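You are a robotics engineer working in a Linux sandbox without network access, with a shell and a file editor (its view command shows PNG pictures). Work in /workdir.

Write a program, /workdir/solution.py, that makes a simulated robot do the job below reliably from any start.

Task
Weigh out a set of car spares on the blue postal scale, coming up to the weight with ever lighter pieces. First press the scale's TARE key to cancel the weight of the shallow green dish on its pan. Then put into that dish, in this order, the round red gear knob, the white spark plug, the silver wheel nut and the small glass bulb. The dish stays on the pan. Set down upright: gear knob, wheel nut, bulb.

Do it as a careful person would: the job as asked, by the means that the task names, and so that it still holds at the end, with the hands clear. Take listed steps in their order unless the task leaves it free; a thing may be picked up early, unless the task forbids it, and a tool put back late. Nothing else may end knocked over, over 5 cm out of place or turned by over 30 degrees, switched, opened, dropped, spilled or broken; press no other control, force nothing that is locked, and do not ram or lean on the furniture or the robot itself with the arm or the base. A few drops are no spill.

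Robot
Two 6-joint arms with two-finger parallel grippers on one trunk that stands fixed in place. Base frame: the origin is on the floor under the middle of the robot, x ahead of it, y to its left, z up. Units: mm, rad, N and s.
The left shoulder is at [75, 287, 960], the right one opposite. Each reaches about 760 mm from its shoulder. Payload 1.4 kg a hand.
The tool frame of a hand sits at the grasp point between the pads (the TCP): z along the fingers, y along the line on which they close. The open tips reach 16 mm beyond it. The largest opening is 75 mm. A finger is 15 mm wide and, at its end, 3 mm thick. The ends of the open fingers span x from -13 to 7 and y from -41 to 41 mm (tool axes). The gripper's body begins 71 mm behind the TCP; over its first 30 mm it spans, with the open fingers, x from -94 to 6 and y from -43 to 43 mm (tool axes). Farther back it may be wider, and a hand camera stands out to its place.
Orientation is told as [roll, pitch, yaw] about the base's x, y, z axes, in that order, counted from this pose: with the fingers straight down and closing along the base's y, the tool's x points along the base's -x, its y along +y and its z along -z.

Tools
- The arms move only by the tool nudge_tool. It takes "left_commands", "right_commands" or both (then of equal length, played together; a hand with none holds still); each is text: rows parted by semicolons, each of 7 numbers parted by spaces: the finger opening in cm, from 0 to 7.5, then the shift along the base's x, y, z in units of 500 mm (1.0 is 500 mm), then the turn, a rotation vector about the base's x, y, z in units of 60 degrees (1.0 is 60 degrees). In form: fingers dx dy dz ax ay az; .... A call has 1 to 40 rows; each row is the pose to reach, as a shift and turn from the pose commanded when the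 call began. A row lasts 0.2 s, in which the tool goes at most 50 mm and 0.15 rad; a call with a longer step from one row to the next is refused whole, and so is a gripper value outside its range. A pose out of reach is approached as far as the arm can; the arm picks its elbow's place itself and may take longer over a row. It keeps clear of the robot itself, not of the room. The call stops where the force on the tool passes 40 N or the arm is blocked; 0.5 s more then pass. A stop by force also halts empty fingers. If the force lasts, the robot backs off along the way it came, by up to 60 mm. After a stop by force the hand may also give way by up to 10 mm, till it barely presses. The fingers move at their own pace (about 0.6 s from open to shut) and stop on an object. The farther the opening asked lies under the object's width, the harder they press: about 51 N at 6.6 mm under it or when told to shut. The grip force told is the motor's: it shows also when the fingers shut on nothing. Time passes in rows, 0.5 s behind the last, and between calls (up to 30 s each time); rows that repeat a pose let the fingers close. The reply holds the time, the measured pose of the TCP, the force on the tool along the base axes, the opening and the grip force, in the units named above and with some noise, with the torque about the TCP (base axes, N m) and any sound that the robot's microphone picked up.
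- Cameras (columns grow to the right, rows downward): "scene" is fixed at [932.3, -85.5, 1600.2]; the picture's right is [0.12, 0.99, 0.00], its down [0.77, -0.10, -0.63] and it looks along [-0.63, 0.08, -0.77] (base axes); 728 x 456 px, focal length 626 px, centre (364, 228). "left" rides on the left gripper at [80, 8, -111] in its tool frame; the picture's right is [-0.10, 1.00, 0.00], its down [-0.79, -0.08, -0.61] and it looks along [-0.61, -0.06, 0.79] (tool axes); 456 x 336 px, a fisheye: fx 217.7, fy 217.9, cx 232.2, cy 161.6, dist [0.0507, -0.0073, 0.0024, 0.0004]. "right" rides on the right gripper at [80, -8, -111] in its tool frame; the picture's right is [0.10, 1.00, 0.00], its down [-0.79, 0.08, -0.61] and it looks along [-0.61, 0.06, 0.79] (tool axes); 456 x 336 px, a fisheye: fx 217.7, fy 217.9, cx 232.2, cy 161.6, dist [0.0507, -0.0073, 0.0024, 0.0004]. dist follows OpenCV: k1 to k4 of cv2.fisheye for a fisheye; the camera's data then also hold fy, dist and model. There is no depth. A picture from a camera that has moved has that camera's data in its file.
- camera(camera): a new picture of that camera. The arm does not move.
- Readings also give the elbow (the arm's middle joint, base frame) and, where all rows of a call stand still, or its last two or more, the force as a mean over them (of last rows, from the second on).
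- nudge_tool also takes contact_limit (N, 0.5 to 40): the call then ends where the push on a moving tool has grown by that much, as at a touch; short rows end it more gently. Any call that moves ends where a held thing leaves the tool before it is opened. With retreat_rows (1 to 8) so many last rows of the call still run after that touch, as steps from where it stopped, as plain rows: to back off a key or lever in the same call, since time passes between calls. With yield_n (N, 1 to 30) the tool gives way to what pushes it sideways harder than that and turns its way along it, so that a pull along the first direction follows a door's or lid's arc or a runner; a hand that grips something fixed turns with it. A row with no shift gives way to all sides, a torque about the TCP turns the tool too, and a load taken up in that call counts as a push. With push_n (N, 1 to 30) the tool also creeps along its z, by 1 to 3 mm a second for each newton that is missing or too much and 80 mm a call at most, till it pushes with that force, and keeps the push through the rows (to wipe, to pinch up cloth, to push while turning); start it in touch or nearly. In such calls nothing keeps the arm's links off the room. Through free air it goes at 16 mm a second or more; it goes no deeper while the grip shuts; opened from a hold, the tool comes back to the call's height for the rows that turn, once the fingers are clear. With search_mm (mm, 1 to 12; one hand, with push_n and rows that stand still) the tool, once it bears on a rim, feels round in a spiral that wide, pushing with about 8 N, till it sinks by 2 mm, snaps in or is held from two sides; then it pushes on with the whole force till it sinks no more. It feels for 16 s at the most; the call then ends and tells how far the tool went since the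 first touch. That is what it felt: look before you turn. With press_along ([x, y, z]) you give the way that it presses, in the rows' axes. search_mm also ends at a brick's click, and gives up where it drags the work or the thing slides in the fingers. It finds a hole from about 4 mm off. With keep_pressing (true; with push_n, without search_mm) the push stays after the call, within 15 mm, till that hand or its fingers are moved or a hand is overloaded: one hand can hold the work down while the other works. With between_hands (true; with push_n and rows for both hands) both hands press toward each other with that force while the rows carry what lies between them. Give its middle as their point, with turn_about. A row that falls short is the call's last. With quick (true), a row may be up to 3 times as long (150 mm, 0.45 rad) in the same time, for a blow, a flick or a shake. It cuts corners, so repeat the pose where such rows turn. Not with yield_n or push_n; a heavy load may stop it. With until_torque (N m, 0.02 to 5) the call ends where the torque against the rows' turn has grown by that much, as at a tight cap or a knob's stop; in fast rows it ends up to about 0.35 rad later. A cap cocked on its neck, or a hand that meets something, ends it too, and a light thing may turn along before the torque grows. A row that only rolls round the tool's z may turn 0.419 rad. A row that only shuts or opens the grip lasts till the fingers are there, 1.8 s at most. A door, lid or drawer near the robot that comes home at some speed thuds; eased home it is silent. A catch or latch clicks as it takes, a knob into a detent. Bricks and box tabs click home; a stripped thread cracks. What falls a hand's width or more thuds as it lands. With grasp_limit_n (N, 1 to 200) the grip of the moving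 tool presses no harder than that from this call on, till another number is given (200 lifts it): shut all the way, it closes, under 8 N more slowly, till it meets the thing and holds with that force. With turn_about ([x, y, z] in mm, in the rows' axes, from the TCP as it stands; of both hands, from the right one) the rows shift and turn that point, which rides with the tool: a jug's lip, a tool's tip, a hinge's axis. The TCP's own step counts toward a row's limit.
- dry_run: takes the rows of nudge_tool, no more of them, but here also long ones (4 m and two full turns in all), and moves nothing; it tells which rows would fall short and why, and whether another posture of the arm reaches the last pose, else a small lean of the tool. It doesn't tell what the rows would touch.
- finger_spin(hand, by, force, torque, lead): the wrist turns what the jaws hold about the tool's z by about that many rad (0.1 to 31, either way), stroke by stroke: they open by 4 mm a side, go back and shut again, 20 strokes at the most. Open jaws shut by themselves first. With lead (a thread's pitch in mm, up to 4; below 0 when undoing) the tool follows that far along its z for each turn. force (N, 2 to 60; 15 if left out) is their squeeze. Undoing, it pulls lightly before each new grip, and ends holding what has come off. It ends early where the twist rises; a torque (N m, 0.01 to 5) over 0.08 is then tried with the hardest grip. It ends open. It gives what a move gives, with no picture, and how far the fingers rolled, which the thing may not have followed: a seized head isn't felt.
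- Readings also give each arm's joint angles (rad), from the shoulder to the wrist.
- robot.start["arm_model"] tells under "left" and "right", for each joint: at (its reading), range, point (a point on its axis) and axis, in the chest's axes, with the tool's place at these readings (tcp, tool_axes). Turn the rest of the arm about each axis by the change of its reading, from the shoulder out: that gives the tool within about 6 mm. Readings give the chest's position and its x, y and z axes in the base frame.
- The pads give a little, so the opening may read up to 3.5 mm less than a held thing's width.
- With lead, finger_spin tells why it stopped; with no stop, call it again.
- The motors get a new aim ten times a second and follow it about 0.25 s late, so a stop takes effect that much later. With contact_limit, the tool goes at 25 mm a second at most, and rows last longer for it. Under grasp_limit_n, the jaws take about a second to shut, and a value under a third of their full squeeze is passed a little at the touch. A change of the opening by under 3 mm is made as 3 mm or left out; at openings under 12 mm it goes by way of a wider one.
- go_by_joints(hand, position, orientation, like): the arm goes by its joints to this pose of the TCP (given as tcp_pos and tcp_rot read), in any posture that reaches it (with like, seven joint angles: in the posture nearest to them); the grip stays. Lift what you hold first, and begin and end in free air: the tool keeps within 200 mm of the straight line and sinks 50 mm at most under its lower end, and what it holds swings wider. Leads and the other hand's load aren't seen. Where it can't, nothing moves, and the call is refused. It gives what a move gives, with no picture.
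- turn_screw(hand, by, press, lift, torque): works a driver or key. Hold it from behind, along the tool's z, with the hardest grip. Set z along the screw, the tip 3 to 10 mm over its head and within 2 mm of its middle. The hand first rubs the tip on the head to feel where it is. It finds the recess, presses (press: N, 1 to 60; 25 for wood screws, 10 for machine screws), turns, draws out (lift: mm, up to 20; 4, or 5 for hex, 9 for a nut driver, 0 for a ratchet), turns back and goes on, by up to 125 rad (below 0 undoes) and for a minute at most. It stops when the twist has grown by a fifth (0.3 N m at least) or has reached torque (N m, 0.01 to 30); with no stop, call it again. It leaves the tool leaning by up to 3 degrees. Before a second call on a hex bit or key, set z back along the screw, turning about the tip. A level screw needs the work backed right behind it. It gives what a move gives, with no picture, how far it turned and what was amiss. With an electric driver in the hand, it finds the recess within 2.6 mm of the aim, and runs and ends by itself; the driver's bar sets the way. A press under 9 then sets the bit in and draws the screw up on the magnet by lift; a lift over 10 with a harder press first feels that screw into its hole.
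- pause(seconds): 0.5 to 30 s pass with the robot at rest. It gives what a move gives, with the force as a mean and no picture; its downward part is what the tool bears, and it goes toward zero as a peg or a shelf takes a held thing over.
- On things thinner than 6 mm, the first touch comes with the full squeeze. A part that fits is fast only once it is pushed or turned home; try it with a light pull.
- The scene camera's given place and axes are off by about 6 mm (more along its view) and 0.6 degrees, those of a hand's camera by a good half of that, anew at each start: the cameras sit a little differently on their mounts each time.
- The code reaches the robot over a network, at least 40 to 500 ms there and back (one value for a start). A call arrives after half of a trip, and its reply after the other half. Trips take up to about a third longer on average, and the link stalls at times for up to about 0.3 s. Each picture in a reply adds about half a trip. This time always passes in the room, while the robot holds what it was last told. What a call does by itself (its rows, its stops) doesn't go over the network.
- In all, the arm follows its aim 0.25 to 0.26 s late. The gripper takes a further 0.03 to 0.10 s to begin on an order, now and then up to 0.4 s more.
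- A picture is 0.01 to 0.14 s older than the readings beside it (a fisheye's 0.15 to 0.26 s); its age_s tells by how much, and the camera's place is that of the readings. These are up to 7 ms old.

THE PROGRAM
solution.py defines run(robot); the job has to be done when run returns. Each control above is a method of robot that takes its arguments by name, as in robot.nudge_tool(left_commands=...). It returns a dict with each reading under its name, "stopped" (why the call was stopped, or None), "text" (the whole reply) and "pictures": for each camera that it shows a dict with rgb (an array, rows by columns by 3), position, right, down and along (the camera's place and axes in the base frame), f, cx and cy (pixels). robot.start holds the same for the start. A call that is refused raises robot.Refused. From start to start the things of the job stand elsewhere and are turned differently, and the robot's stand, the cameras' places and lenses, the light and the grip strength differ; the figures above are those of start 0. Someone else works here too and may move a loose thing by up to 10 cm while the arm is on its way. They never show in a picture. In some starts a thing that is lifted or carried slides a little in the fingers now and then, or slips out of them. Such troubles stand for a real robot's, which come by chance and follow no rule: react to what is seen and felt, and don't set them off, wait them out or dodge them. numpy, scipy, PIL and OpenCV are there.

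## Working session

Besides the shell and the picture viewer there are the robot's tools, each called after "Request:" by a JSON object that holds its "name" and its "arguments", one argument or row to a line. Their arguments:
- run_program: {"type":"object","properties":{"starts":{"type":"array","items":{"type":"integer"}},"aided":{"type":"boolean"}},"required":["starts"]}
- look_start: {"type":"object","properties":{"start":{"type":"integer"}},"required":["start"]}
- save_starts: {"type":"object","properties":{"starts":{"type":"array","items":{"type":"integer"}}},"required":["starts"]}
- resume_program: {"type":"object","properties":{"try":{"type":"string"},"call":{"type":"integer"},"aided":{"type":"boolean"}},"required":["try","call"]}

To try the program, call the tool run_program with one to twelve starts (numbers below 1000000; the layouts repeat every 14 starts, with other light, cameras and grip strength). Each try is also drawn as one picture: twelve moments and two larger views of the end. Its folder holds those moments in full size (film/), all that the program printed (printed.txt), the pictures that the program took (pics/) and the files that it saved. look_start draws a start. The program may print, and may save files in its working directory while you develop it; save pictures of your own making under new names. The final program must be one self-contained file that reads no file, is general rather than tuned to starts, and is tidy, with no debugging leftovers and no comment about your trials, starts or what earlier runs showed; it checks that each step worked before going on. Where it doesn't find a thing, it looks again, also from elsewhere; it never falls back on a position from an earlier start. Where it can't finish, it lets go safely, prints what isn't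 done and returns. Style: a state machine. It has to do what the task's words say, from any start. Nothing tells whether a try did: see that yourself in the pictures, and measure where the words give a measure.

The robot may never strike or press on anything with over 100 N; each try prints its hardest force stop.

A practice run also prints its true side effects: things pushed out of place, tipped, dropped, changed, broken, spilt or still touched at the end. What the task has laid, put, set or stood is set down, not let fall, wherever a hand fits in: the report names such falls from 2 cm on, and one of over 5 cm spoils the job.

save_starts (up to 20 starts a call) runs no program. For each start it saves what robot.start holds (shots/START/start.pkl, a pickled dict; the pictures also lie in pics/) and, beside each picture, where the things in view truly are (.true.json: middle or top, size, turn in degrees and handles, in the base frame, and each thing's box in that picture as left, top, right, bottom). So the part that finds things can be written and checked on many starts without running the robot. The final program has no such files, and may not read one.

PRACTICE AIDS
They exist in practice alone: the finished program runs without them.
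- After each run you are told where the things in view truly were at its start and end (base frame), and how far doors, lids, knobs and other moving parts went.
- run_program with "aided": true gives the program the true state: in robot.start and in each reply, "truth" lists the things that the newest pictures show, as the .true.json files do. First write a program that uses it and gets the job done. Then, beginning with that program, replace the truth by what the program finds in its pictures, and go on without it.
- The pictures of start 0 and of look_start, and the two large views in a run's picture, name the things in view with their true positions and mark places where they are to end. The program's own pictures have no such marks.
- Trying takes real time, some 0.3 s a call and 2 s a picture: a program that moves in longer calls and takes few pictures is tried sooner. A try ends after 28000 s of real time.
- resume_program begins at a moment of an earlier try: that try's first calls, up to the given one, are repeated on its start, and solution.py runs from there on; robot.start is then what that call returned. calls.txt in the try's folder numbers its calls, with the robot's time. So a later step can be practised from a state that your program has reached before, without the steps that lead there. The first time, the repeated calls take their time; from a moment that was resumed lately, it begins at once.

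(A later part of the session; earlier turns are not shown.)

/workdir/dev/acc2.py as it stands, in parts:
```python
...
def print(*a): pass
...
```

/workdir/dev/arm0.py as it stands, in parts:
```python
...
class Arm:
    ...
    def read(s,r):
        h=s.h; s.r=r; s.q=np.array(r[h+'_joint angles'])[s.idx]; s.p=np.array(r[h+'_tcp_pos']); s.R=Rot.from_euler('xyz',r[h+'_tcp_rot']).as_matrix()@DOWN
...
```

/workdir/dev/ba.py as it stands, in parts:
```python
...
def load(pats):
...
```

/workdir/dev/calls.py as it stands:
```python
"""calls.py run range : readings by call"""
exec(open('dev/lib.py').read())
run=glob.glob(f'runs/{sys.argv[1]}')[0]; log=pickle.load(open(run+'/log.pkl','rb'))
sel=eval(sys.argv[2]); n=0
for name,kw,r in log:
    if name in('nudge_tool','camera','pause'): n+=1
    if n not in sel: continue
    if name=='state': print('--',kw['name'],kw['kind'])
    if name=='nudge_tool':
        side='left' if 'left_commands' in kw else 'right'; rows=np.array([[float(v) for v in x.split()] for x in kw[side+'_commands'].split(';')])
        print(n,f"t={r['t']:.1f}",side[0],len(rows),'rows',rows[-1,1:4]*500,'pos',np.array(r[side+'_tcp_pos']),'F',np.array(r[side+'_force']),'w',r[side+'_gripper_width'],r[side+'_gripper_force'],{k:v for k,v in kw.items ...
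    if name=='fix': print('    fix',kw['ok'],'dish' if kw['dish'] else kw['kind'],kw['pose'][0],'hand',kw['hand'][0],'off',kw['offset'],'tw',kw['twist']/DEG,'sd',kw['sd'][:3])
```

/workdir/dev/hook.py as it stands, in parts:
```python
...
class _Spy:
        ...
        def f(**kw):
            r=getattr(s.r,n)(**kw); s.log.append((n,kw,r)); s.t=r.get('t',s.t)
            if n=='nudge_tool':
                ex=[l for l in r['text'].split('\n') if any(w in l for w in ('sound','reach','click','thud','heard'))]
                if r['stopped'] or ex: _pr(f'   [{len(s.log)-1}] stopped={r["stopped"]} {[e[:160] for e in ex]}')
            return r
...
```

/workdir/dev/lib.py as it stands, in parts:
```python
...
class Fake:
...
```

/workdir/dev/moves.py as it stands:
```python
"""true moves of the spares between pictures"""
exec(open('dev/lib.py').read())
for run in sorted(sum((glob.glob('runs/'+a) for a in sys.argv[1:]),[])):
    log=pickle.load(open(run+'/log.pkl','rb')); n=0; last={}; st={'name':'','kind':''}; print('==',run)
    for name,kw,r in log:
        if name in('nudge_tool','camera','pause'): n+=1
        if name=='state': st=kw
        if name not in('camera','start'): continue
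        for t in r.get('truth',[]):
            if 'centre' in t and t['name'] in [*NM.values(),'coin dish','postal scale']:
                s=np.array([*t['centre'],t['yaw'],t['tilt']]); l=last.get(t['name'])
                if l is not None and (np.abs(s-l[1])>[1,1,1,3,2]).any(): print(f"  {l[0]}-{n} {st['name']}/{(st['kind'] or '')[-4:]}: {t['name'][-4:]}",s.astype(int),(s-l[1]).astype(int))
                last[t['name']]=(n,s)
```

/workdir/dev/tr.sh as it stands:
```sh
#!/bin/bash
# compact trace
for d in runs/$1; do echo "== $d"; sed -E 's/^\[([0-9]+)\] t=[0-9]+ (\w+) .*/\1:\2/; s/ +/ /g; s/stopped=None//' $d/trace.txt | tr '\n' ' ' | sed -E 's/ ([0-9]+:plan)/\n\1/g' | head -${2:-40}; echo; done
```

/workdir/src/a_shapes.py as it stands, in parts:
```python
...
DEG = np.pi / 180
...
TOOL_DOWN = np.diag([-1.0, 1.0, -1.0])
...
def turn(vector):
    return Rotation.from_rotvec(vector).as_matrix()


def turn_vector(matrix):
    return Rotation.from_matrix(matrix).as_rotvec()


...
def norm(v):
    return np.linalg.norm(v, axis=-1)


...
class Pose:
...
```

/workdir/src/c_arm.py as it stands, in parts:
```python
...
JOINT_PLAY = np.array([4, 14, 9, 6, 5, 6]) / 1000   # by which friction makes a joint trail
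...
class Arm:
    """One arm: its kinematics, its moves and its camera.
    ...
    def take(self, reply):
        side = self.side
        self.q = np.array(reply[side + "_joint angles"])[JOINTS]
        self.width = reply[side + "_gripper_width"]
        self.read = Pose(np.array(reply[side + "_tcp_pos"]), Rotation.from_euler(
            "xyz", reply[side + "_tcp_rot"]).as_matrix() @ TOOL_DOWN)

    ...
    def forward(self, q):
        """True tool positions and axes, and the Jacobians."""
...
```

View /workdir/pics/m.png

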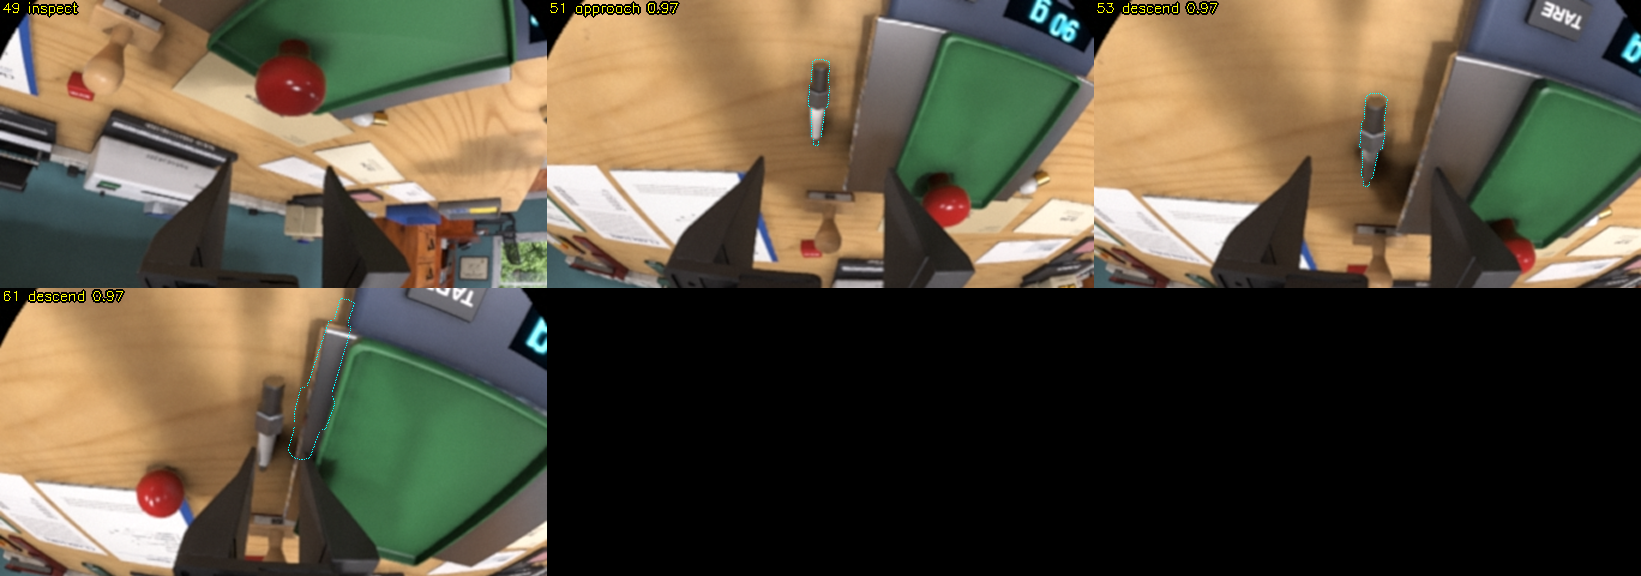

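```bash
cd /workdir && export OMP_NUM_THREADS=1 && python dev/calls.py 015_start13 'range(55,71)' | cut -c1-150; python dev/show.py 015_start13 '[42,57,62,71]' 4 1; dev/tr.sh '015_start11' 12 | cut -c1-500 | tail -4; python dev/moves.py 015_start11 | tail -22
```

```text
55 t=93.0 r 3 rows [-0.9  0.4 15.1] pos [ 612.7 -369.6  811.3] F [ 1.1  0.2 -0.5] w 14.7 16.5  
56 t=98.5 r 25 rows [-36.3 336.2  59.4] pos [578.3 -34.3 879.2] F [-0.3  1.   1.3] w 14.7 17.2  
-- set_down spark plug
    fix True dish [546.2 -41.5 819. ] hand [567.  -24.6 884.5] off [-11.3   9.7   5.3] tw [-0.8 -2.9  2.2] sd [1.2 0.8 0.5]
58 t=100.6 r 6 rows [ 15.3  -0.1 -33.5] pos [590.7 -31.7 842.4] F [ 3.9  1.5 -0.1] w 14.7 16.2  
59 t=101.8 r 3 rows [-2.6  4.1  8.4] pos [588.7 -29.9 837.5] F [11.8  5.8 -1.8] w 14.7 16.8  
60 t=103.0 r 3 rows [ 4.6 -3.3 12.6] pos [590.6 -32.7 842.7] F [-2.1 -0.6 -2.2] w 14.7 17.1  
61 t=103.9 r 2 rows [-3.6  4.   1.2] pos [590.7 -29.5 850.6] F [ 7.4  4.5 -1. ] w 14.7 16.6  
    fix True dish [546.2 -41.5 819. ] hand [580.1 -20.7 855.6] off [-10.6   8.8   5. ] tw [-0.7 -2.9  2.1] sd [1.  0.7 0.4]
63 t=105.7 r 4 rows [ -6.   -6.1 -20.9] pos [587.2 -33.3 844.8] F [0.2 0.3 0.7] w 14.7 16.8  
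64 t=106.6 r 2 rows [1.  4.6 0.5] pos [587.  -30.8 845. ] F [-3.2 -2.9  0.7] w 14.7 16.2  
65 t=108.4 r 6 rows [ -2.5  -1.4 -12.9] pos [586.6 -31.1 836.1] F [0.6 0.2 1.5] w 14.7 16.3  
66 t=109.7 r 4 rows [-1.5 -0.8 -7. ] pos [587.9 -30.  835.6] F [-0.3 -0.2  3.5] w 14.7 16.8  
67 t=110.7 r 2 rows [ 6.   2.  15.4] pos [588.7 -30.9 836. ] F [-2.9 -2.2 -0.5] w 14.7 16.8  
68 t=112.0 r 3 rows [0. 0. 0.] pos [588.5 -30.7 836. ] F [-4.  -3.  -1.2] w 29.7 0.1  
69 t=113.6 r 5 rows [ 2.5  1.1 31.4] pos [589.8 -31.1 853.3] F [-0.3  0.4 -2.5] w 29.7 0.1  
70 t=115.0 r 4 rows [ 0.8  0.4 23.7] pos [591.4 -29.9 877.8] F [-0.4  0.  -2.4] w 29.7 0.1  
-- inspect spark plug
87:plan  left lean 15 twist 30 open 50 cost 0.1/1.5 at [-44. 30. 13.] thing [434. 325. 789.] 87:approach dish 0.79 rival 0.22 fit 0.3 rival 0.22 fit 0.3 approach: the wheel nut is not to be seen 92:recover 93:survey
96:plan  left lean 15 twist 30 open 50 cost 0.1/1.4 at [-44. 30. 13.] thing [434. 324. 789.] 96:approach rival 0.25 fit 0.36 99:descend rival 0.26 fit 0.38 rival 0.24 fit 0.4 miss [2.3 0.8 1.2] 106:close width 19.4 107:carry 109:set_down dish 0.89 dish 0.83 held 0.36 slid [-2. 0.1 2.1] -2.0 rest [ 0.7 -0.9 3.5] 124:inspect rival 0.31 fit 0.39
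125:plan  left lean 22 twist 0 open 50 cost 0.6/1.2 at [ 6. 23. 11.] thing [602. 277. 791.] 125:approach fit 0.59 127:descend fit 0.58 fit 0.51 miss [2.6 2.9 1.1] fit 0.55 miss [0.9 0.7 1. ] 141:close width 17.7 142:carry 144:set_down dish 0.96 dish 0.9 held 0.5 slid [ 1. -0.6 4.1] 8.0 rest [ 4.4 -2.3 5. ] 155:inspect fit 0.55
156:plan 156:finish Done. 
== runs/015_start11
  23-27 set_down/knob: knob [502  22 872 118   8] [ 90 275  68  48   8]
  27-29 set_down/knob: knob [509  20 848 117   8] [  7  -2 -24  -1   0]
  29-39 inspect/knob: knob [516  15 844 117   0] [ 7 -5 -4  0 -8]
  54-61 survey/plug: plug [ 601 -191  787  -34   90] [ -6  -1  -2 -83  90]
  70-74 set_down/plug: plug [574  22 863  35  90] [-27 213  76  69   0]
  74-79 set_down/plug: plug [ 583   23  839 -144   90] [   9    1  -24 -179    0]
  79-87 inspect/plug: plug [ 584   24  827 -103   90] [  1   1 -12  41   0]
  106-110 set_down/ nut:  nut [506  65 869 -27   0] [  78 -257   76 -119    0]
  110-115 set_down/ nut:  nut [504  59 839 -29   0] [ -2  -6 -30  -2   0]
  115-125 inspect/ nut: plug [ 584   24  827 -122   90] [  0   0   0 -19   0]
  115-125 inspect/ nut:  nut [504  60 833 -28   0] [ 0  1 -6  1  0]
  141-145 set_down/bulb: bulb [ 555   56  870 -117    1] [ -37 -218   80  -14    1]
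  145-148 set_down/bulb: bulb [ 555   57  839 -116    1] [  0   1 -31   1   0]
  148-156 inspect/bulb: bulb [ 558   54  830 -116    0] [ 3 -3 -9  0 -1]
```

View /workdir/pics/m.png

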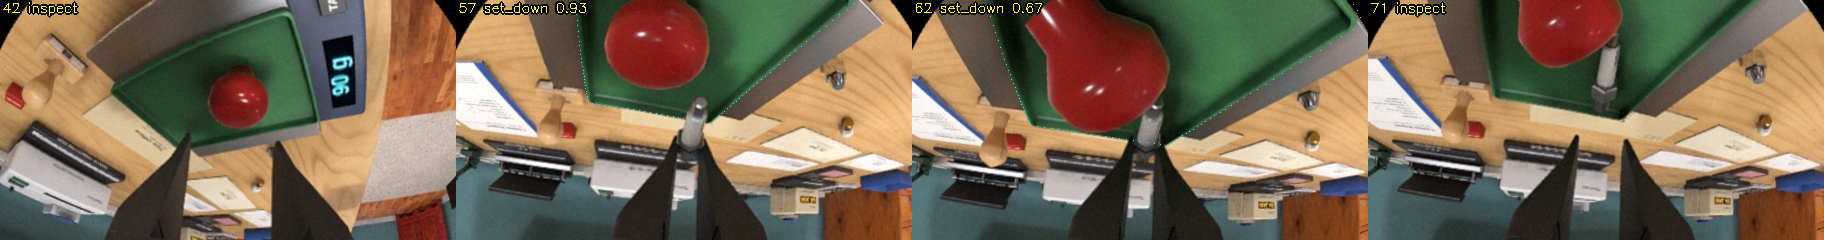

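```bash
cd /workdir && export OMP_NUM_THREADS=1 && cat > dev/lead3.py <<'E'
"""per-joint lead (aim - q) reconstructed from the logs"""
exec(open('dev/lib.py').read())
def series(run):
    log=pickle.load(open(run+'/log.pkl','rb')); F=Fake(log[0][2]); arms={s:Arm(F,s) for s in('left','right')}; n=0
    cmd={s:Pose(a.read.p.copy(),TOOL_DOWN.copy()) for s,a in arms.items()}; out={s:[] for s in arms}
    for name,kw,r in log:
        if name in('nudge_tool','camera','pause'): n+=1
        if name!='nudge_tool': continue
        s='left' if 'left_commands' in kw else 'right'; a=arms[s]; a.take(r); rows=kw[s+'_commands'].split(';'); row=np.array(rows[-1].split(),float)
        cmd[s]=Pose(cmd[s].p+row[1:4]*500,turn(row[4:]*60*DEG)@cmd[s].R); brk=bool(r['stopped'] or 'push_n' in kw)
        if r['stopped']: cmd[s]=a.read
        if 'push_n' in kw: cmd[s]=Pose(np.r_[cmd[s].p[:2],a.read.p[2]-20],cmd[s].R)
        q=a.q.copy(); p0,R0,_=a.forward(q[None]); goal=Pose(cmd[s].p-a.read.p+p0[0],cmd[s].R@a.read.R.T@R0[0])
        for _ in range(6):
            p,R,J=a.forward(q[None]); q+=np.linalg.solve(J[0],np.r_[goal.p-p[0],turn_vector(goal.R@R[0].T)])
        out[s].append((n,len(rows),a.q.copy(),q,brk))
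    return out
if __name__=='__main__':
    S=series(glob.glob('runs/'+sys.argv[1])[0])[sys.argv[2]]; sel=eval(sys.argv[3]); f=lambda v:' '.join('%5.0f'%x for x in v*1000)
    for (n0,_,q0,a0,_),(n,k,q,a,b) in zip(S,S[1:]):
        if n in sel: print('%3d %2d'%(n,k),'daim',f(a-a0),'| dq',f(q-q0),'| lead',f(a-q))
E
python dev/lead3.py 015_start13 right 'range(14,71)'
```

```text
 15 16 daim  -594  -573   707  -358     5   192 | dq  -591  -576   693  -349     9   185 | lead    -1   -16    20   -19     6    11
 17  5 daim    -5    87   171  -218   -12    -0 | dq    -9    67   176  -220   -11     6 | lead     3     4    15   -17     5     5
 19  6 daim    15    82    55  -138    17    -9 | dq     9    80    59  -142     6    -6 | lead     9     5    11   -13    15     2
 20  3 daim     6   -28   -18    11     6    14 | dq     6    -5    -7    14     7     4 | lead     9   -18     1   -16    14    12
 21  2 daim    -1    -3     5   -13   -10    -0 | dq     2    -6    -3   -10     0     3 | lead     6   -14     8   -19     4     9
 22  4 daim    -6    28    14    13    -5   -12 | dq    -3     7    14     3    -6    -5 | lead     3     7     8    -9     5     2
 24  3 daim     1     2   -11   -19    13    12 | dq     0     6    -5    -8     4     5 | lead     4     3     1   -20    14     9
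 25  3 daim     1   -28    -4    12    -0   -11 | dq     0    -7    -9     8     3    -3 | lead     5   -18     7   -16    11     1
 26  3 daim    -1    29    18    -9   -12     0 | dq     0     5     9    -8    -5     0 | lead     4     5    16   -17     4     1
 27  3 daim     1   -28   -20     9    11     1 | dq     1    -9    -6     5     4     0 | lead     4   -13     2   -13    11     2
 29  3 daim     1     0     2    -0    -2    -1 | dq     2    -2    -5     0     1    -4 | lead     3   -11     9   -13     8     5
 30  4 daim    -2   -55   -37    86     6     0 | dq    -2   -45   -33    94     2     0 | lead     4   -21     5   -21    12     5
 31 15 daim   548   659 -1255   697  -159  -444 | dq   547   644 -1265   698  -146  -436 | lead     4    -6    15   -22    -1    -3
 33  6 daim   -18    12    98  -163   -22    -0 | dq   -11    19    73  -143   -18    -2 | lead    -3   -13    40   -42    -5    -1
 35  3 daim     1   -32    25   -14    13    17 | dq     0   -10    30   -26     2     5 | lead    -1   -35    34   -30     6    11
 36  6 daim     0    43     3    -4    -0    -0 | dq     0     0     5    -5     0     4 | lead    -1     7    33   -29     5     7
 37  4 daim     0    13    -1     2     0     0 | dq    -1     0    -2     2    -2     2 | lead    -0    20    33   -29     8     5
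 38  2 daim     2   -40    -4    -5    -5     1 | dq     1     0    -3     1     0     0 | lead     1   -20    32   -35     3     6
 39  3 daim     0     0    -0     1    -2    -1 | dq     2     2    -2     6     0     0 | lead    -1   -22    34   -40     0     5
 40  5 daim    -0   -25   -76    74     7    -1 | dq    -2   -20   -65    55     0     0 | lead     1   -26    23   -21     7     4
 41  3 daim    -1    20   -92    92     0    -0 | dq     2     9   -90    95     2     0 | lead    -2   -15    22   -23     6     4
 43 30 daim  -453   214  -283   163   797  1681 | dq  -452   178  -238   125   787  1672 | lead    -2    21   -23    15    16    13
 45  5 daim   -25    93   108  -162    14    28 | dq   -24    94   101  -160    12    35 | lead    -3    20   -16    13    18     5
 47  3 daim    23    91  -134    56    26    -8 | dq    17    75  -110    33    37    -4 | lead     3    36   -40    36     7     1
 48  3 daim    -8   -26    -6    14   -21    -3 | dq    -3     7   -21    35   -12    -2 | lead    -2     3   -25    15    -2    -0
 49  3 daim     8   -21    26   -29    -7    -1 | dq     3   -19    28   -26    -7    -5 | lead     2     1   -26    12    -3     4
 50  6 daim     2    48    -8     6     0     1 | dq     2    18   -10     0    -7    -2 | lead     3    30   -25    18     5     6
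 51  4 daim    -2     9     2    -3    -0    -1 | dq    -2    -6    12   -11     5     0 | lead     3    46   -34    26    -1     6
 52  2 daim    -2   -30     6    -8     3     1 | dq     0     6   -12     9     0     0 | lead     1    10   -17     9     2     6
 54  3 daim    -1    -1     2     0    -2     0 | dq    -2    -2    -9     9    -4    -1 | lead     2    11    -5     0     5     7
 55  3 daim     1    32  -126   106     1    -0 | dq     2     3   -50    62     0     0 | lead     1    40   -81    44     5     7
 56 25 daim   522  -368   518  -546  -434  -953 | dq   520  -340   427  -483  -438  -943 | lead     4    12     9   -19     9    -3
 58  6 daim   -13    92   -35   -65     0    -6 | dq    -7   100   -43   -52    -3    -7 | lead    -2     3    17   -32    12    -1
 59  3 daim     8   -26    23   -10     2    11 | dq     5    -4    29   -27     3     4 | lead     1   -19    11   -15    11     6
 60  3 daim    -7   -16   -16    13    -2   -13 | dq    -5     0   -26    27    -1    -4 | lead    -1   -35    21   -29    11    -3
 61  2 daim     9   -12    20   -11     1    12 | dq     5   -21    17   -16     1     5 | lead     3   -26    23   -23    11     4
 63  4 daim    -7    30     6    15   -12    -7 | dq    -5     0    16     3    -7    -3 | lead     0     4    13   -12     6    -0
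 64  2 daim     9    10   -17     3    13    12 | dq     5     2    -2    -1     4     7 | lead     4    12    -1    -8    15     5
 65  6 daim    -1    21     0     1     0    -0 | dq    -1    21   -12     5     0     0 | lead     4    12    11   -13    15     5
 66  4 daim    -0    14     1    -2    -0     0 | dq     1     2     5   -14     2     0 | lead     3    24     7    -0    13     5
 67  2 daim    -1   -27     3   -16    -4    -2 | dq    -1     0    -3     2    -2     0 | lead     3    -3    12   -18    11     3
 68  3 daim    -1     1    -3     2    -2     1 | dq     0     0     0     0     0     0 | lead     2    -2    10   -15     9     4
 69  5 daim    -0   -32   -54    67     1    -1 | dq    -2    -7   -54    63     0     0 | lead     3   -27    10   -11    10     3
 70  4 daim    -0    -3   -90    89     2     1 | dq     0     3  -105    99     0     0 | lead     3   -33    25   -21    12     4
```

```bash
cd /workdir && export OMP_NUM_THREADS=1 && cat > dev/lead4.py <<'E'
"""fit a Cartesian command offset per segment and the play per joint; print the residuals"""
exec(open('dev/lib.py').read())
from scipy.optimize import least_squares
def segments(run):
    log=pickle.load(open(run+'/log.pkl','rb')); F=Fake(log[0][2]); arms={s:Arm(F,s) for s in('left','right')}; n=0
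    cmd={s:Pose(a.read.p.copy(),TOOL_DOWN.copy()) for s,a in arms.items()}; cur={s:[] for s in arms}; why={s:'start' for s in arms}
    for name,kw,r in log:
        if name in('nudge_tool','camera','pause'): n+=1
        if name=='state': st=kw['name']
        if name!='nudge_tool': continue
        s='left' if 'left_commands' in kw else 'right'; a=arms[s]; q0=a.q.copy(); a.take(r); rows=kw[s+'_commands'].split(';'); row=np.array(rows[-1].split(),float)
        cmd[s]=Pose(cmd[s].p+row[1:4]*500,turn(row[4:]*60*DEG)@cmd[s].R)
        if r['stopped'] or 'push_n' in kw:
            yield a,why[s],cur[s]; cur[s]=[]; why[s]='stop' if r['stopped'] else 'push'
            cmd[s]=a.read if r['stopped'] else Pose(np.r_[cmd[s].p[:2],a.read.p[2]-20],cmd[s].R)
            continue
        cur[s].append((n,len(rows),a.q.copy(),a.q-q0,cmd[s],a.read,r[s+'_force']))
    for s in arms: yield arms[s],why[s],cur[s]
def leads(a,seg,x):
    q=np.array([e[2] for e in seg]); p0,R0,_=a.forward(q)
    gp=np.array([e[4].p-e[5].p for e in seg])+p0+x[:3]; gR=np.array([e[4].R@turn(x[3:6]/200)@e[5].R.T for e in seg])@R0; q1=q.copy()
    for _ in range(5):
        p,R,J=a.forward(q1); q1+=np.clip(np.linalg.solve(J,np.c_[gp-p,turn_vector(gR@R.transpose(0,2,1))][...,None])[...,0],-.1,.1)
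    return q1-q
if __name__=='__main__':
  for run in sorted(sum((glob.glob('runs/'+a) for a in sys.argv[1:]),[])):
    for a,why,seg in segments(run):
        if len(seg)<20: continue
        dq=np.array([e[3] for e in seg]); m=np.abs(dq)>0.02
        res=lambda x:((leads(a,seg,x)*1000-np.sign(dq)*x[6:])*m)
        f=least_squares(lambda x:res(x).ravel(),np.r_[np.zeros(6),JOINT_PLAY*1000],loss='soft_l1',f_scale=3)
        print(run[5:],a.side[0],why,len(seg),'off',f.x[:6],'play',f.x[6:],'sd',np.sqrt((res(f.x)**2).sum(0)/m.sum(0)))
E
python dev/lead4.py '015*' '014*'
```

```text
014_start3 l start 44 off [-0.7 -0.1 -1.3  2.7  0.6  0.7] play [ 1.6 12.4  8.2  5.6  4.6  3.8] sd [ 1.3  4.4 10.1  7.6  2.9  2.1]
014_start3 r push 40 off [-2.8  0.7 -3.7 -2.2  2.5  0. ] play [ 3.9 12.7  7.8  5.6  1.3  4.1] sd [ 1.9  7.4 11.6  6.7  2.5  2.3]
014_start5 r push 30 off [-2.1  0.3  1.1 -2.   1.6 -5.2] play [  4.6  21.4   4.6   5.2  10.6 -15.9] sd [5.2 7.1 6.6 7.2 6.  1.6]
014_start5 l start 51 off [ 1.  -0.6 -2.5  0.4  2.5  0.6] play [ 3.5 10.7  6.2  1.9  4.7  5.9] sd [ 2.7  8.8 16.2 10.4  1.5  2.5]
014_start5 r stop 36 off [-0.1 -1.2 -0.   0.2 -0.1  0.2] play [ 4.1 11.5 10.3  6.6  3.8  4.7] sd [2.8 4.4 9.1 9.7 1.9 3. ]
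015_start10 r push 47 off [-0.7  1.3 -1.9 -2.   0.2  0.2] play [ 1.8 13.1  7.5  5.7  5.6  5.5] sd [ 2.5  5.2 12.5  9.6  0.8  2.8]
015_start11 r push 34 off [-0.4 -1.1  4.5 -0.4  1.1 -1.1] play [ 3.  15.   5.8  3.9  4.2  5.7] sd [ 2.3  8.7 15.5  9.7  2.1  1.1]
015_start11 l start 52 off [-0.3  0.7 -1.  -3.1 -2.9 -0.3] play [ 1.4 13.1  6.3  4.   5.4  5.9] sd [3.7 5.3 7.6 5.2 2.1 3.1]
015_start11 r stop 26 off [-1.8  0.8 -0.9 -0.7  1.4 -0.8] play [1.3 8.7 2.4 4.4 3.8 4.6] sd [ 3.2  9.5 14.8 11.7  3.6  3.2]
015_start13 l start 26 off [-1.4  0.2 -0.1 -0.  -0.8  0.6] play [ 4.  13.8  8.7  5.7  5.   6. ] sd [ 2.2 12.6 26.6 15.   3.7  3.3]
015_start13 r push 47 off [-0.5 -0.   0.3 -1.4  1.8 -0.1] play [ 4.5 10.   5.5  4.1  2.1  4.9] sd [1.6 8.6 9.3 7.1 4.  2.7]
015_start6 l push 47 off [ 0.1  1.1 13.7  1.9 -0.1  0.5] play [ 4.5 13.2  6.4  2.5  7.   6. ] sd [2.2 4.1 7.2 5.1 2.1 1.7]
015_start6 r start 61 off [-0.2  0.3  1.  -0.3 -1.4 -1. ] play [ 2.6 14.3  7.2  3.8  3.1  5.4] sd [ 1.6 10.1 17.4 12.2  4.1  2.6]
015_start7 r push 50 off [-1.1 -0.5  0.3 -2.6 -0.7  0.3] play [ 4.5 10.6  7.   2.8  6.1  7.1] sd [ 1.8  5.7 11.8  7.6  2.6  1.1]
015_start8 r push 31 off [-1.5 -3.4  7.4  2.4  2.4 -0.2] play [ 3.4 10.1  1.7 -0.2  4.1  6.8] sd [ 2.7 58.4 29.7 42.1 65.3  2.7]
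015_start9 l push 49 off [ 0.  -0.1  3.   1.3  0.9  1.1] play [ 2.9 11.5  5.   2.5  4.   4.5] sd [1.9 3.9 7.8 5.1 1.8 1.8]
015_start9 r start 41 off [-1.3 -1.5 -1.1 -1.5  0.6 -0.1] play [ 5.8 12.5  4.3  5.1  5.2  5.2] sd [2.9 4.3 9.4 6.5 2.7 1.4]
```

```bash
cd /workdir && export OMP_NUM_THREADS=1 && python dev/acc.py '015*' | awk 'NR%2==0' | sed 's/  */ /g' | cut -c1-170; grep -h '^rest' runs/015*/trace.txt | tr '\n' ' '
```

```text
015_start10 30 knob true-est [ 0.4 1.2 -3.1] tilt 5 est 1 held [-5.1 0. 0. ] off [ -1.1 -12.2 -7.1] [ -1.3 -16.9 -6.9] tw [0. 3.5 1.9] [0.2 2.8 1.2]
015_start10 64 plug true-est [ 1.1 -0. -0.5] tilt 1 est 1 held [-1.5 0. 9.9] off [-3.7 -3.2 -1.5] [ -3.9 -16.5 -2.1] tw [0.6 2.7 1.3] [2.2 2.4 0.6]
015_start11 29 knob true-est [ 3. 4.2 -3.9] tilt 8 est 0 held [-3. 0. 1.8] off [ 5.2 -3.9 2.3] [-0.7 1.7 1.4] tw [ 1.1 -1.8 1. ] [ 1.3 -1.7 -0.4]
015_start11 79 plug true-est [-1.4 1. -0.5] tilt 90 est 1 held [ 2.2 0. 10.4] off [5.6 1.3 5.7] [1.6 2.1 2.5] tw [-0.7 -1.9 0.8] [ 0.2 -1.8 0.3]
015_start11 115 nut true-est [ 0.6 -2.3 -0.5] tilt 0 est 2 held [-0.1 0. 9.8] off [2.1 1.8 2.1] [5.6 6.3 0.9] tw [ 0.9 -0. 0. ] [-0.3 -0.6 -0.5]
015_start11 148 bulb true-est [-1.4 -0.4 -0.7] tilt 1 est 1 held [-0.7 0. 9. ] off [1.5 5.9 1.4] [3.9 6.2 0.6] tw [ 0.7 -0.4 -1. ] [ 1. -0.1 -0.1]
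015_start13 34 knob true-est [-0.1 7. -3.5] tilt 1 est 1 held [0.6 0. 2.8] off [-4.6 6.5 3.3] [-11.4 4.6 5.3] tw [ 1.1 -3.1 1.8] [ 1.3 -1.8 0.9]
015_start13 62 plug true-est [-2.7 1. -0.5] tilt 1 est 2 held [ 2.7 0. 13.1] off [-3. 11.7 0.2] [-10.6 8.8 5. ] tw [-1.4 -0.9 2.1] [-0.7 -2.9 2.1]
015_start13 96 nut true-est [0.5 1.2 1.7] tilt 1 est 1 held [-0.2 0. 9.3] off [-11.6 9.3 -0.1] [-11.3 5.4 -2.3] tw [-1.4 -0.4 -3.1] [-1.9 0.7 -2.4]
015_start6 36 knob true-est [-0.2 3.9 -2.3] tilt 2 est 1 held [-2.6 0. 0.7] off [-6.3 -4.1 1.3] [ -2.3 -11.4 0.5] tw [ 1.6 -0.7 3.7] [1.4 1.3 3.1]
015_start6 61 plug true-est [ 7.8 1.1 -8.5] tilt 3 est 1 held [-0.3 0. 10.4] off [ -7.3 -10.5 0. ] [-14.3 -8.3 5.4] tw [1. 1.3 2.8] [3. 3.9 0.9]
015_start6 91 plug true-est [ 3.4 1.1 -2.4] tilt 3 est 1 held [ 3.8 0. 10.2] off [-3.9 -0.3 -5.5] [-5. -9.3 -1.5] tw [1.7 3.1 0.9] [ 1.8 -0.6 2.9]
015_start6 118 nut true-est [ 2. -1. 1.9] tilt 1 est 1 held [-1.7 0. 11. ] off [ 2.3 -2.8 -0.1] [-1.6 3.1 -2.6] tw [0.5 0.7 2.8] [-0.1 -0. 1.8]
015_start6 146 bulb true-est [0.2 0.1 1.2] tilt 1 est 2 held [-2.8 0. 8.7] off [ -0.5 -10.9 1.1] [-2.9 2.7 -3.5] tw [-0.2 1.2 1.3] [0.3 0.4 2. ]
015_start7 30 knob true-est [ 1. 4.3 -2.5] tilt 2 est 2 held [-8.6 0. 0.9] off [ 2.8 -5.1 -9.5] [ -9.3 -3.7 -12.3] tw [0.4 3.8 3.6] [-1.3 4.5 3.8]
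015_start7 63 plug true-est [1.6 0.1 0.1] tilt 1 est 1 held [ 0.3 0. 10.2] off [-4. 4. -5.6] [-0.8 -8.2 -8.5] tw [-1.4 4.3 3.3] [2. 3.1 2.5]
015_start8 40 knob true-est [-2.5 2.6 -0.6] tilt 2 est 1 held [-4.2 0. 2.2] off [-6.3 8.4 0.7] [-1.5 3.6 -1.6] tw [ 2. -0.3 -2.4] [ 1.1 0.9 -2.5]
015_start9 38 knob true-est [ 1.5 2.4 -1.7] tilt 1 est 1 held [-3.4 0. 3.5] off [-19.1 -10.3 -0.1] [-14.4 -14.4 -0.4] tw [-0.6 -0.5 -0.5] [-0.8 0.5 -0.8]
015_start9 63 plug true-est [ 2.4 0.9 -2.5] tilt 2 est 1 held [ 1.5 0. 10.6] off [-12.3 -9.2 0.5] [-16.5 -9.1 -1.2] tw [-1.2 1.1 -0.6] [ 0. 1. -1.3]
015_start9 93 nut true-est [ 0.1 -1.2 0.9] tilt 1 est 2 held [1.1 0. 9.3] off [-13.5 -6.6 2.1] [-15.2 -1.5 -0.1] tw [ 0.8 -1.6 -1.1] [-1.4 -1.7 -1.2]
015_start9 122 bulb true-est [ 2.5 0.8 -1.6] tilt 4 est 2 held [-0.3 0. 8.7] off [-8.8 -6.7 1.9] [-19.1 -5.4 0.7] tw [ 0.5 0.1 -3.1] [ 0.7 -0.2 -1.2]
rest [3.4 1.5 4.4] rest [0.2 2.1 3. ] rest [3.5 2.1 6.5] rest [2.  0.7 2.2] rest [ 0.7 -0.9  3.5] rest [ 4.4 -2.3  5. ] rest [3.3 2.  9.1] rest [3.4 1.8 4.9] rest [ 3.2 -1.  -0.1] rest [-0.   1.1  3.2] rest [6.2 4.4 8.3] rest [-0.2  0.1  0.6] rest [ 1.3 -1.9  4. ] rest [ 2.1  1.3 -0.7] rest [2.6 1.  0.7] rest [4.2 4.2 7.7] rest [-0.5  0.5  4.6] rest [2.8 1.8 7.4] rest [ 0.5 -1.5  2. ] rest [ 2.1 -1.9  2.6] 
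```

```bash
cd /workdir && python - <<'E'
import json
d=json.load(open('shots/0/pics/000_scene.true.json'))
d=d if isinstance(d,list) else d['things']
for t in d: print({k:v for k,v in t.items() if k!='box'})
import pickle; st=pickle.load(open('shots/0/start.pkl','rb')); print(st['arm_model']['right'])
E
```

```text
{'name': 'postal scale tare key', 'centre': [410.0, -78.0, 809.0], 'handles': [[410.0, -78.0, 811.0]], 'moves': 'slides', 'axis': [0.0, 0.0, -1.0], 'now': -0.0, 'shut_open': [0.0, 3.0]}
{'name': 'gear knob', 'centre': [457.0, -282.0, 804.0], 'size': [44.0, 44.0, 48.0], 'yaw': -74.0, 'tilt': 0, 'foot_top_z': [780.0, 828.0]}
{'name': 'coin dish', 'top': [523.0, -21.0, 819.0], 'size': [158.0, 108.0], 'yaw': 1.0}
{'name': 'spark plug', 'centre': [524.0, -333.0, 789.0], 'size': [15.0, 82.0, 18.0], 'yaw': -171.0, 'tilt': 0, 'foot_top_z': [780.0, 798.0]}
{'name': 'wheel nut', 'centre': [382.0, 277.0, 793.0], 'size': [23.0, 20.0, 26.0], 'yaw': -122.0, 'tilt': 0, 'foot_top_z': [780.0, 806.0]}
{'name': 'tail lamp bulb', 'centre': [504.0, 308.0, 790.0], 'size': [18.0, 46.0, 21.0], 'yaw': 75.0, 'tilt': 0, 'foot_top_z': [780.0, 801.0]}
{'name': 'postal scale', 'centre': [495.0, -22.0, 798.0], 'size': [200.0, 225.0, 36.0], 'yaw': -89.0, 'tilt': 0, 'foot_top_z': [780.0, 816.0]}
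{'name': 'coin dish', 'centre': [523.0, -21.0, 822.0], 'size': [170.0, 120.0, 12.0], 'yaw': 1.0, 'tilt': 0, 'foot_top_z': [816.0, 828.0]}
{'name': 'rubber stamp', 'centre': [670.0, -128.0, 819.0], 'size': [62.0, 32.0, 78.0], 'yaw': -89.0, 'tilt': 0, 'foot_top_z': [780.0, 858.0], 'handles': [[670.0, -128.0, 841.0]]}
{'at': [0.44401, 0.10612, 0.0, 1.69821, 1.33675, 1.56556, 0.44628], 'range': [[-2.58309, 3.01942], [-1.53589, 2.05949], [0.0, 0.0], [0.03491, 3.05433], [-1.53589, 1.53589], [0.03491, 3.10669], [-2.05949, 2.05949]], 'point': [[60.0, -300.0, -40.9], [78.1, -291.4, 0.0], [78.1, -291.4, 0.0], [103.3, -279.4, 262.5], [331.1, -171.0, 264.2], [366.8, -154.1, 190.2], [331.1, -170.9, 154.9]], 'axis': [[0.0, 0.0, 1.0], [-0.4295, 0.9031, 0.0], [0.0, 0.0, 0.0], [-0.4295, 0.9031, 0.0], [-0.4295, 0.9031, 0.0], [-0.9031, -0.4295, -0.0005], [-0.0018, 0.0049, -1.0]], 'slides': [False, False, False, False, False, False, False], 'tcp': [286.9, -170.1, 24.0], 'tool_axes': [[-1.0, 0.0023, 0.0018], [0.0023, 1.0, 0.0049], [-0.0018, 0.0049, -1.0]]}
```

```bash
cd /workdir && export OMP_NUM_THREADS=1 && dev/tr.sh '015_start7' 12 | cut -c1-500 | tail -3; dev/tr.sh '015_start6' 12 | cut -c1-600 | sed -n 3,4p; python dev/show.py 015_start7 'range(74,100)' 4 1; cp pics/m.png pics/m1.png;  python dev/show.py 015_start6 'range(58,70)' 4 1
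```

```text
82:plan  left lean 30 twist 330 open 50 cost 2.2/4.3 at [-0. 20. 14.] thing [544. 137. 789.] 82:approach rival 0.29 fit 0.28 rival 0.29 fit 0.28 approach: the wheel nut is not to be seen 84:recover 85:survey
88:plan  left lean 30 twist 330 open 50 cost 2.2/4.3 at [-0. 20. 14.] thing [544. 137. 789.] 88:approach rival 0.29 fit 0.31 91:descend rival 0.3 fit 0.32 rival 0.38 fit 0.38
99:plan Giving up: the wheel nut is out of reach 99:finish Not done: wheel nut, bulb 
16:plan  right lean 15 twist 15 open 75 cost 0.1/0.5 at [-33. -20. 19.] thing [ 450. -234. 810.] 16:approach dish 0.9 fit 1.0 21:descend fit 1.0 fit 0.94 miss [1.9 0.2 0.1] fit 0.95 miss [1.9 1.4 0.1] 30:close width 42.9 31:carry 33:set_down dish 0.97 dish 0.89 held 0.89 slid [ 1.8 -0.3 -2.7] -1.0 rest [-0. 1.1 3.2] 44:inspect fit 1.0
45:plan  right lean 30 twist 0 open 46 cost 2.9/3.2 at [36. -7. 9.] thing [ 552. -194. 789.] 45:approach fit 0.47 47:descend fit 0.42 fit 0.4 miss [0.4 1.1 0.7] 55:close width 14.5 56:carry 58:set_down dish 0.58 dish 0.36 set_down: the dish is not where it was 61:recover 63:survey
```

View /workdir/pics/m1.png

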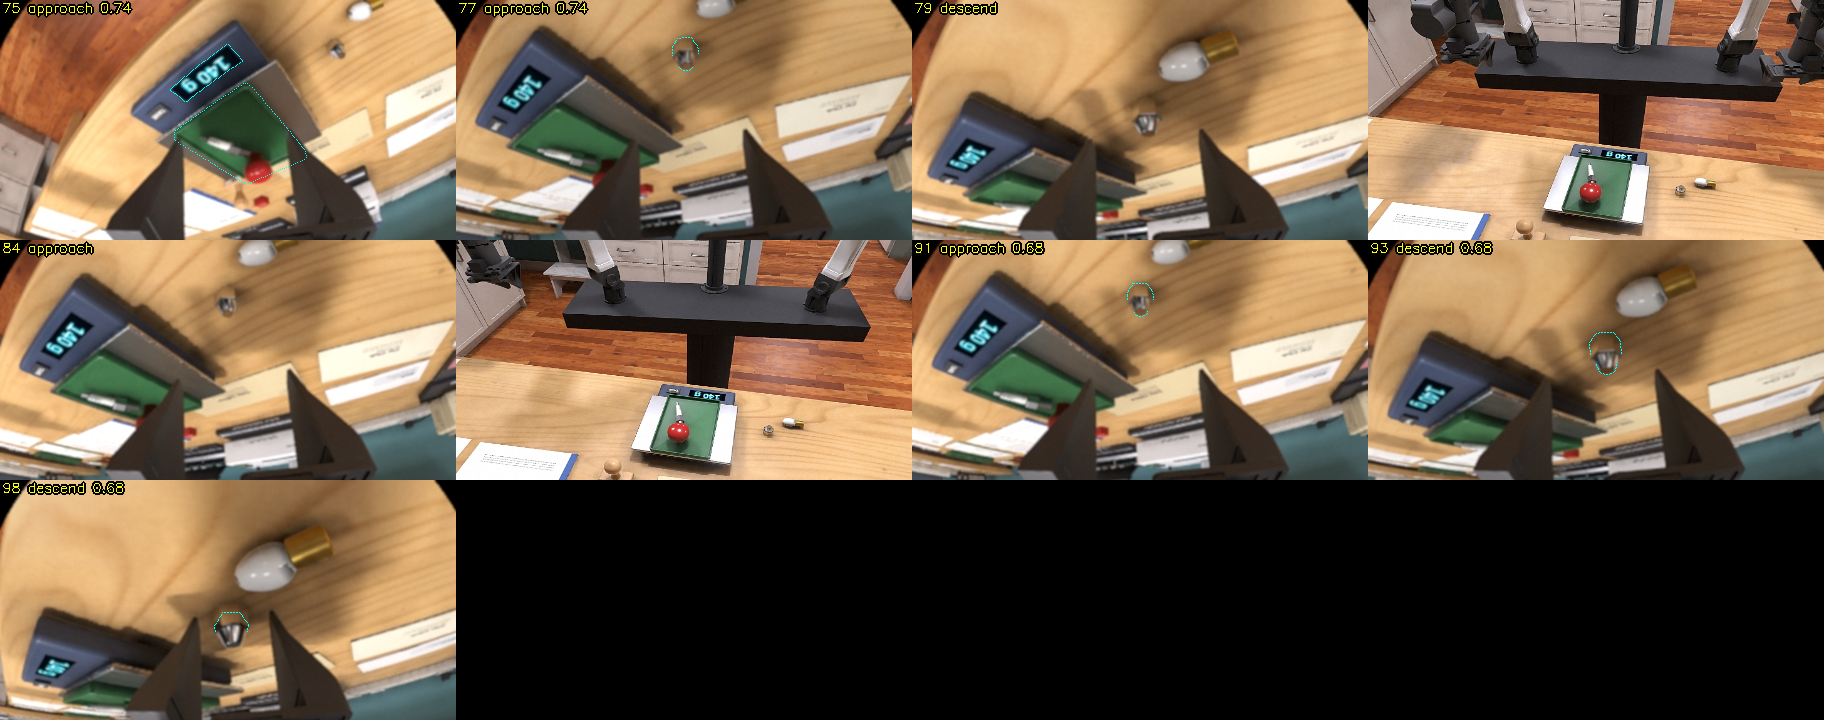

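View /workdir/pics/m.png

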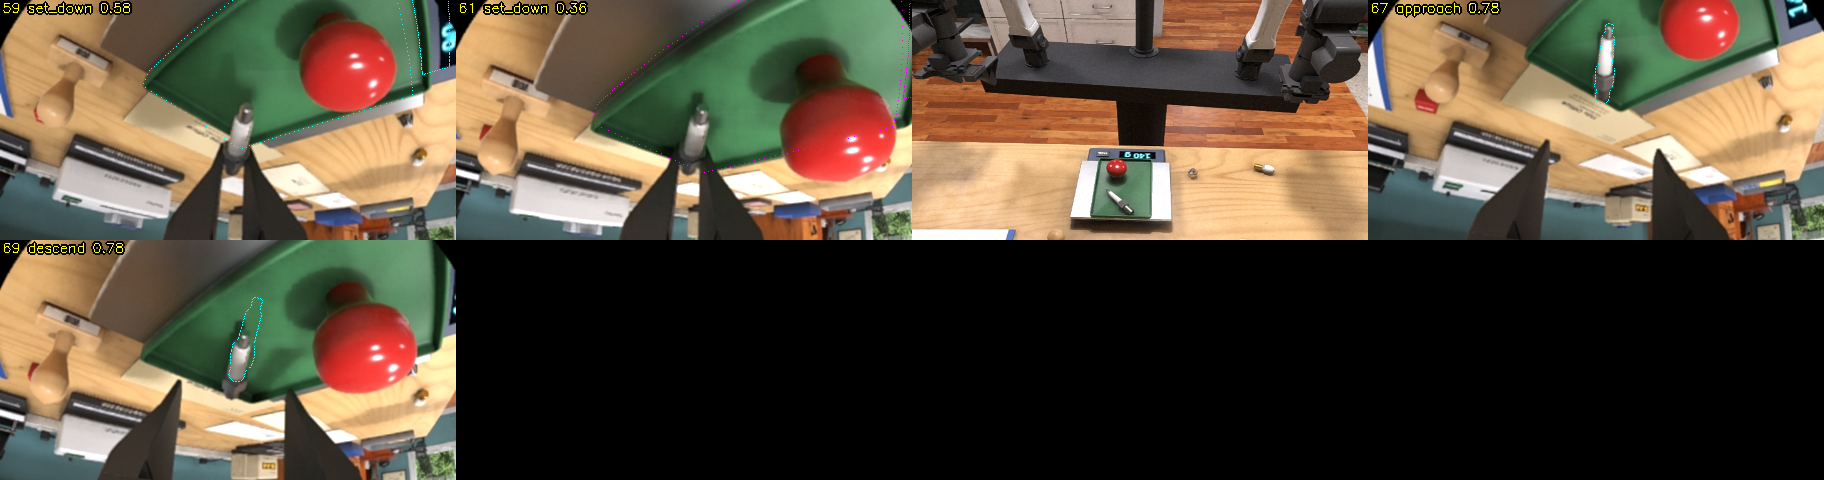

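```bash
cd /workdir && export OMP_NUM_THREADS=1 && cat > dev/lead5.py <<'E'
import sys; sys.argv=sys.argv[:1]
exec(open('dev/lead4.py').read().split("if __name__")[0])
import matplotlib; matplotlib.use('Agg'); import matplotlib.pyplot as plt
X=[];Y=[];Z=[]
for run in sorted(glob.glob('runs/01[45]*')):
    log=pickle.load(open(run+'/log.pkl','rb')); calls=[l for l in log if l[0] in('nudge_tool','camera','pause')]
    for a,why,seg in segments(run):
        if why=='push' or not seg: continue
        L=leads(a,seg,np.zeros(6)); J=a.forward(np.array([e[2] for e in seg]))[2]
        for e,l,j in zip(seg,L,J):
            r=calls[e[0]-1][2]; W=np.r_[r[a.side+'_force'],np.array(r[a.side+'_moment'])*1000]
            X.append(l*1000); Y.append(j.T@W/1000); Z.append([(e[4].p-e[5].p)[2],W[2],norm((e[4].p-e[5].p)[:2]),e[5].p[2]])
X,Y,Z=map(np.array,(X,Y,Z)); f,ax=plt.subplots(2,4,figsize=(16,7))
for j in range(6): ax.flat[j].plot(X[:,j],Y[:,j],'.',ms=3); ax.flat[j].set_title(str(j))
ax.flat[6].scatter(Z[:,0],Z[:,1],c=Z[:,3]>860,s=5); ax.flat[7].plot(Z[:,3],Z[:,2],'.',ms=3)
plt.tight_layout(); plt.savefig('pics/m.png',dpi=80)
E
python dev/lead5.py
```

```text
Traceback (most recent call last):
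  File "/workdir/dev/lead5.py", line 3, in <module>
    import matplotlib; matplotlib.use('Agg'); import matplotlib.pyplot as plt
    ^^^^^^^^^^^^^^^^^
ModuleNotFoundError: No module named 'matplotlib'
```

View /workdir/pics/m.png

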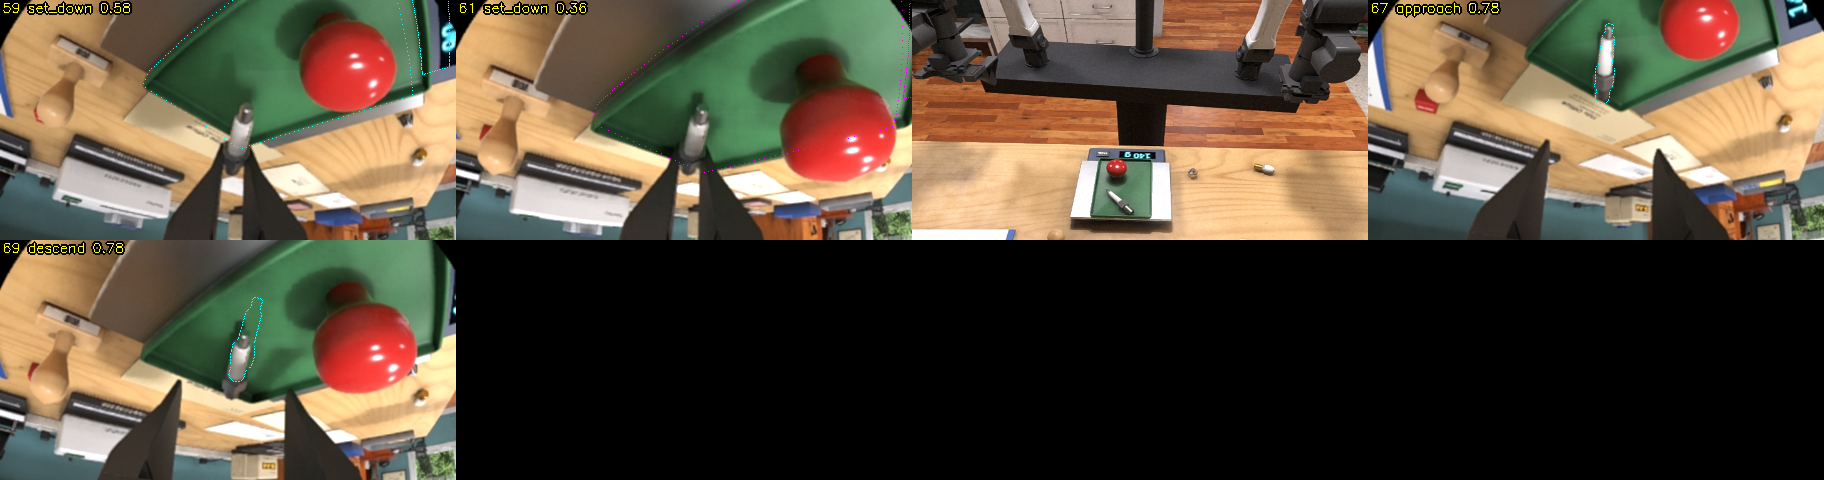

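```bash
cd /workdir && export OMP_NUM_THREADS=1 && sed -i '/matplotlib/d; /^X,Y,Z=map/,$d' dev/lead5.py && cat >> dev/lead5.py <<'E'
X,Y,Z=map(np.array,(X,Y,Z))
for j in range(6):
    k=np.polyfit(Y[:,j],X[:,j],1); print(j,'corr %.2f'%np.corrcoef(X[:,j],Y[:,j])[0,1],'mrad/Nm',k,'res %.1f'%np.std(X[:,j]-np.polyval(k,Y[:,j])),'tau pct',np.percentile(Y[:,j],[2,25,50,75,98]).round(2).tolist())
free=Z[:,3]>865
print('free dz',np.percentile(Z[free,0],[0,2,25,50,75,98,100]),'Fz',np.percentile(Z[free,1],[0,2,50,98,100]),'dxy',np.percentile(Z[free,2],[50,98,100]))
print('low dz',np.percentile(Z[~free,0],[0,2,25,50,75,98,100]),'Fz',np.percentile(Z[~free,1],[0,2,50,98,100]),np.corrcoef(Z[:,0],Z[:,1])[0,1])
E
python dev/lead5.py
```

```text
0 corr -0.27 mrad/Nm [-3.4  0.2] res 4.4 tau pct [-0.79, -0.21, 0.04, 0.22, 0.72]
1 corr -0.12 mrad/Nm [-3.8  5.2] res 27.6 tau pct [-2.02, -0.63, -0.14, 0.51, 1.66]
2 corr -0.11 mrad/Nm [-3.7 -7.8] res 41.2 tau pct [-2.34, -0.97, 0.05, 0.9, 2.42]
3 corr 0.05 mrad/Nm [1.5 5.3] res 30.0 tau pct [-1.97, -0.73, 0.11, 0.85, 2.18]
4 corr 0.08 mrad/Nm [6. 1.] res 9.1 tau pct [-0.24, -0.09, -0.01, 0.08, 0.29]
5 corr -0.24 mrad/Nm [-13.4   2.7] res 6.1 tau pct [-0.28, -0.05, 0.01, 0.06, 0.26]
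free dz [-9.2 -7.  -2.9  1.3  3.5 10.6 12.5] Fz [-3.3 -3.  -0.1  2.5  2.7] dxy [2.3 5.1 6.4]
low dz [-28.9 -18.2  -6.5  -2.    5.   12.8  14.7] Fz [-3.8 -2.8  0.4  4.5  7.2] -0.6795047681102899
```

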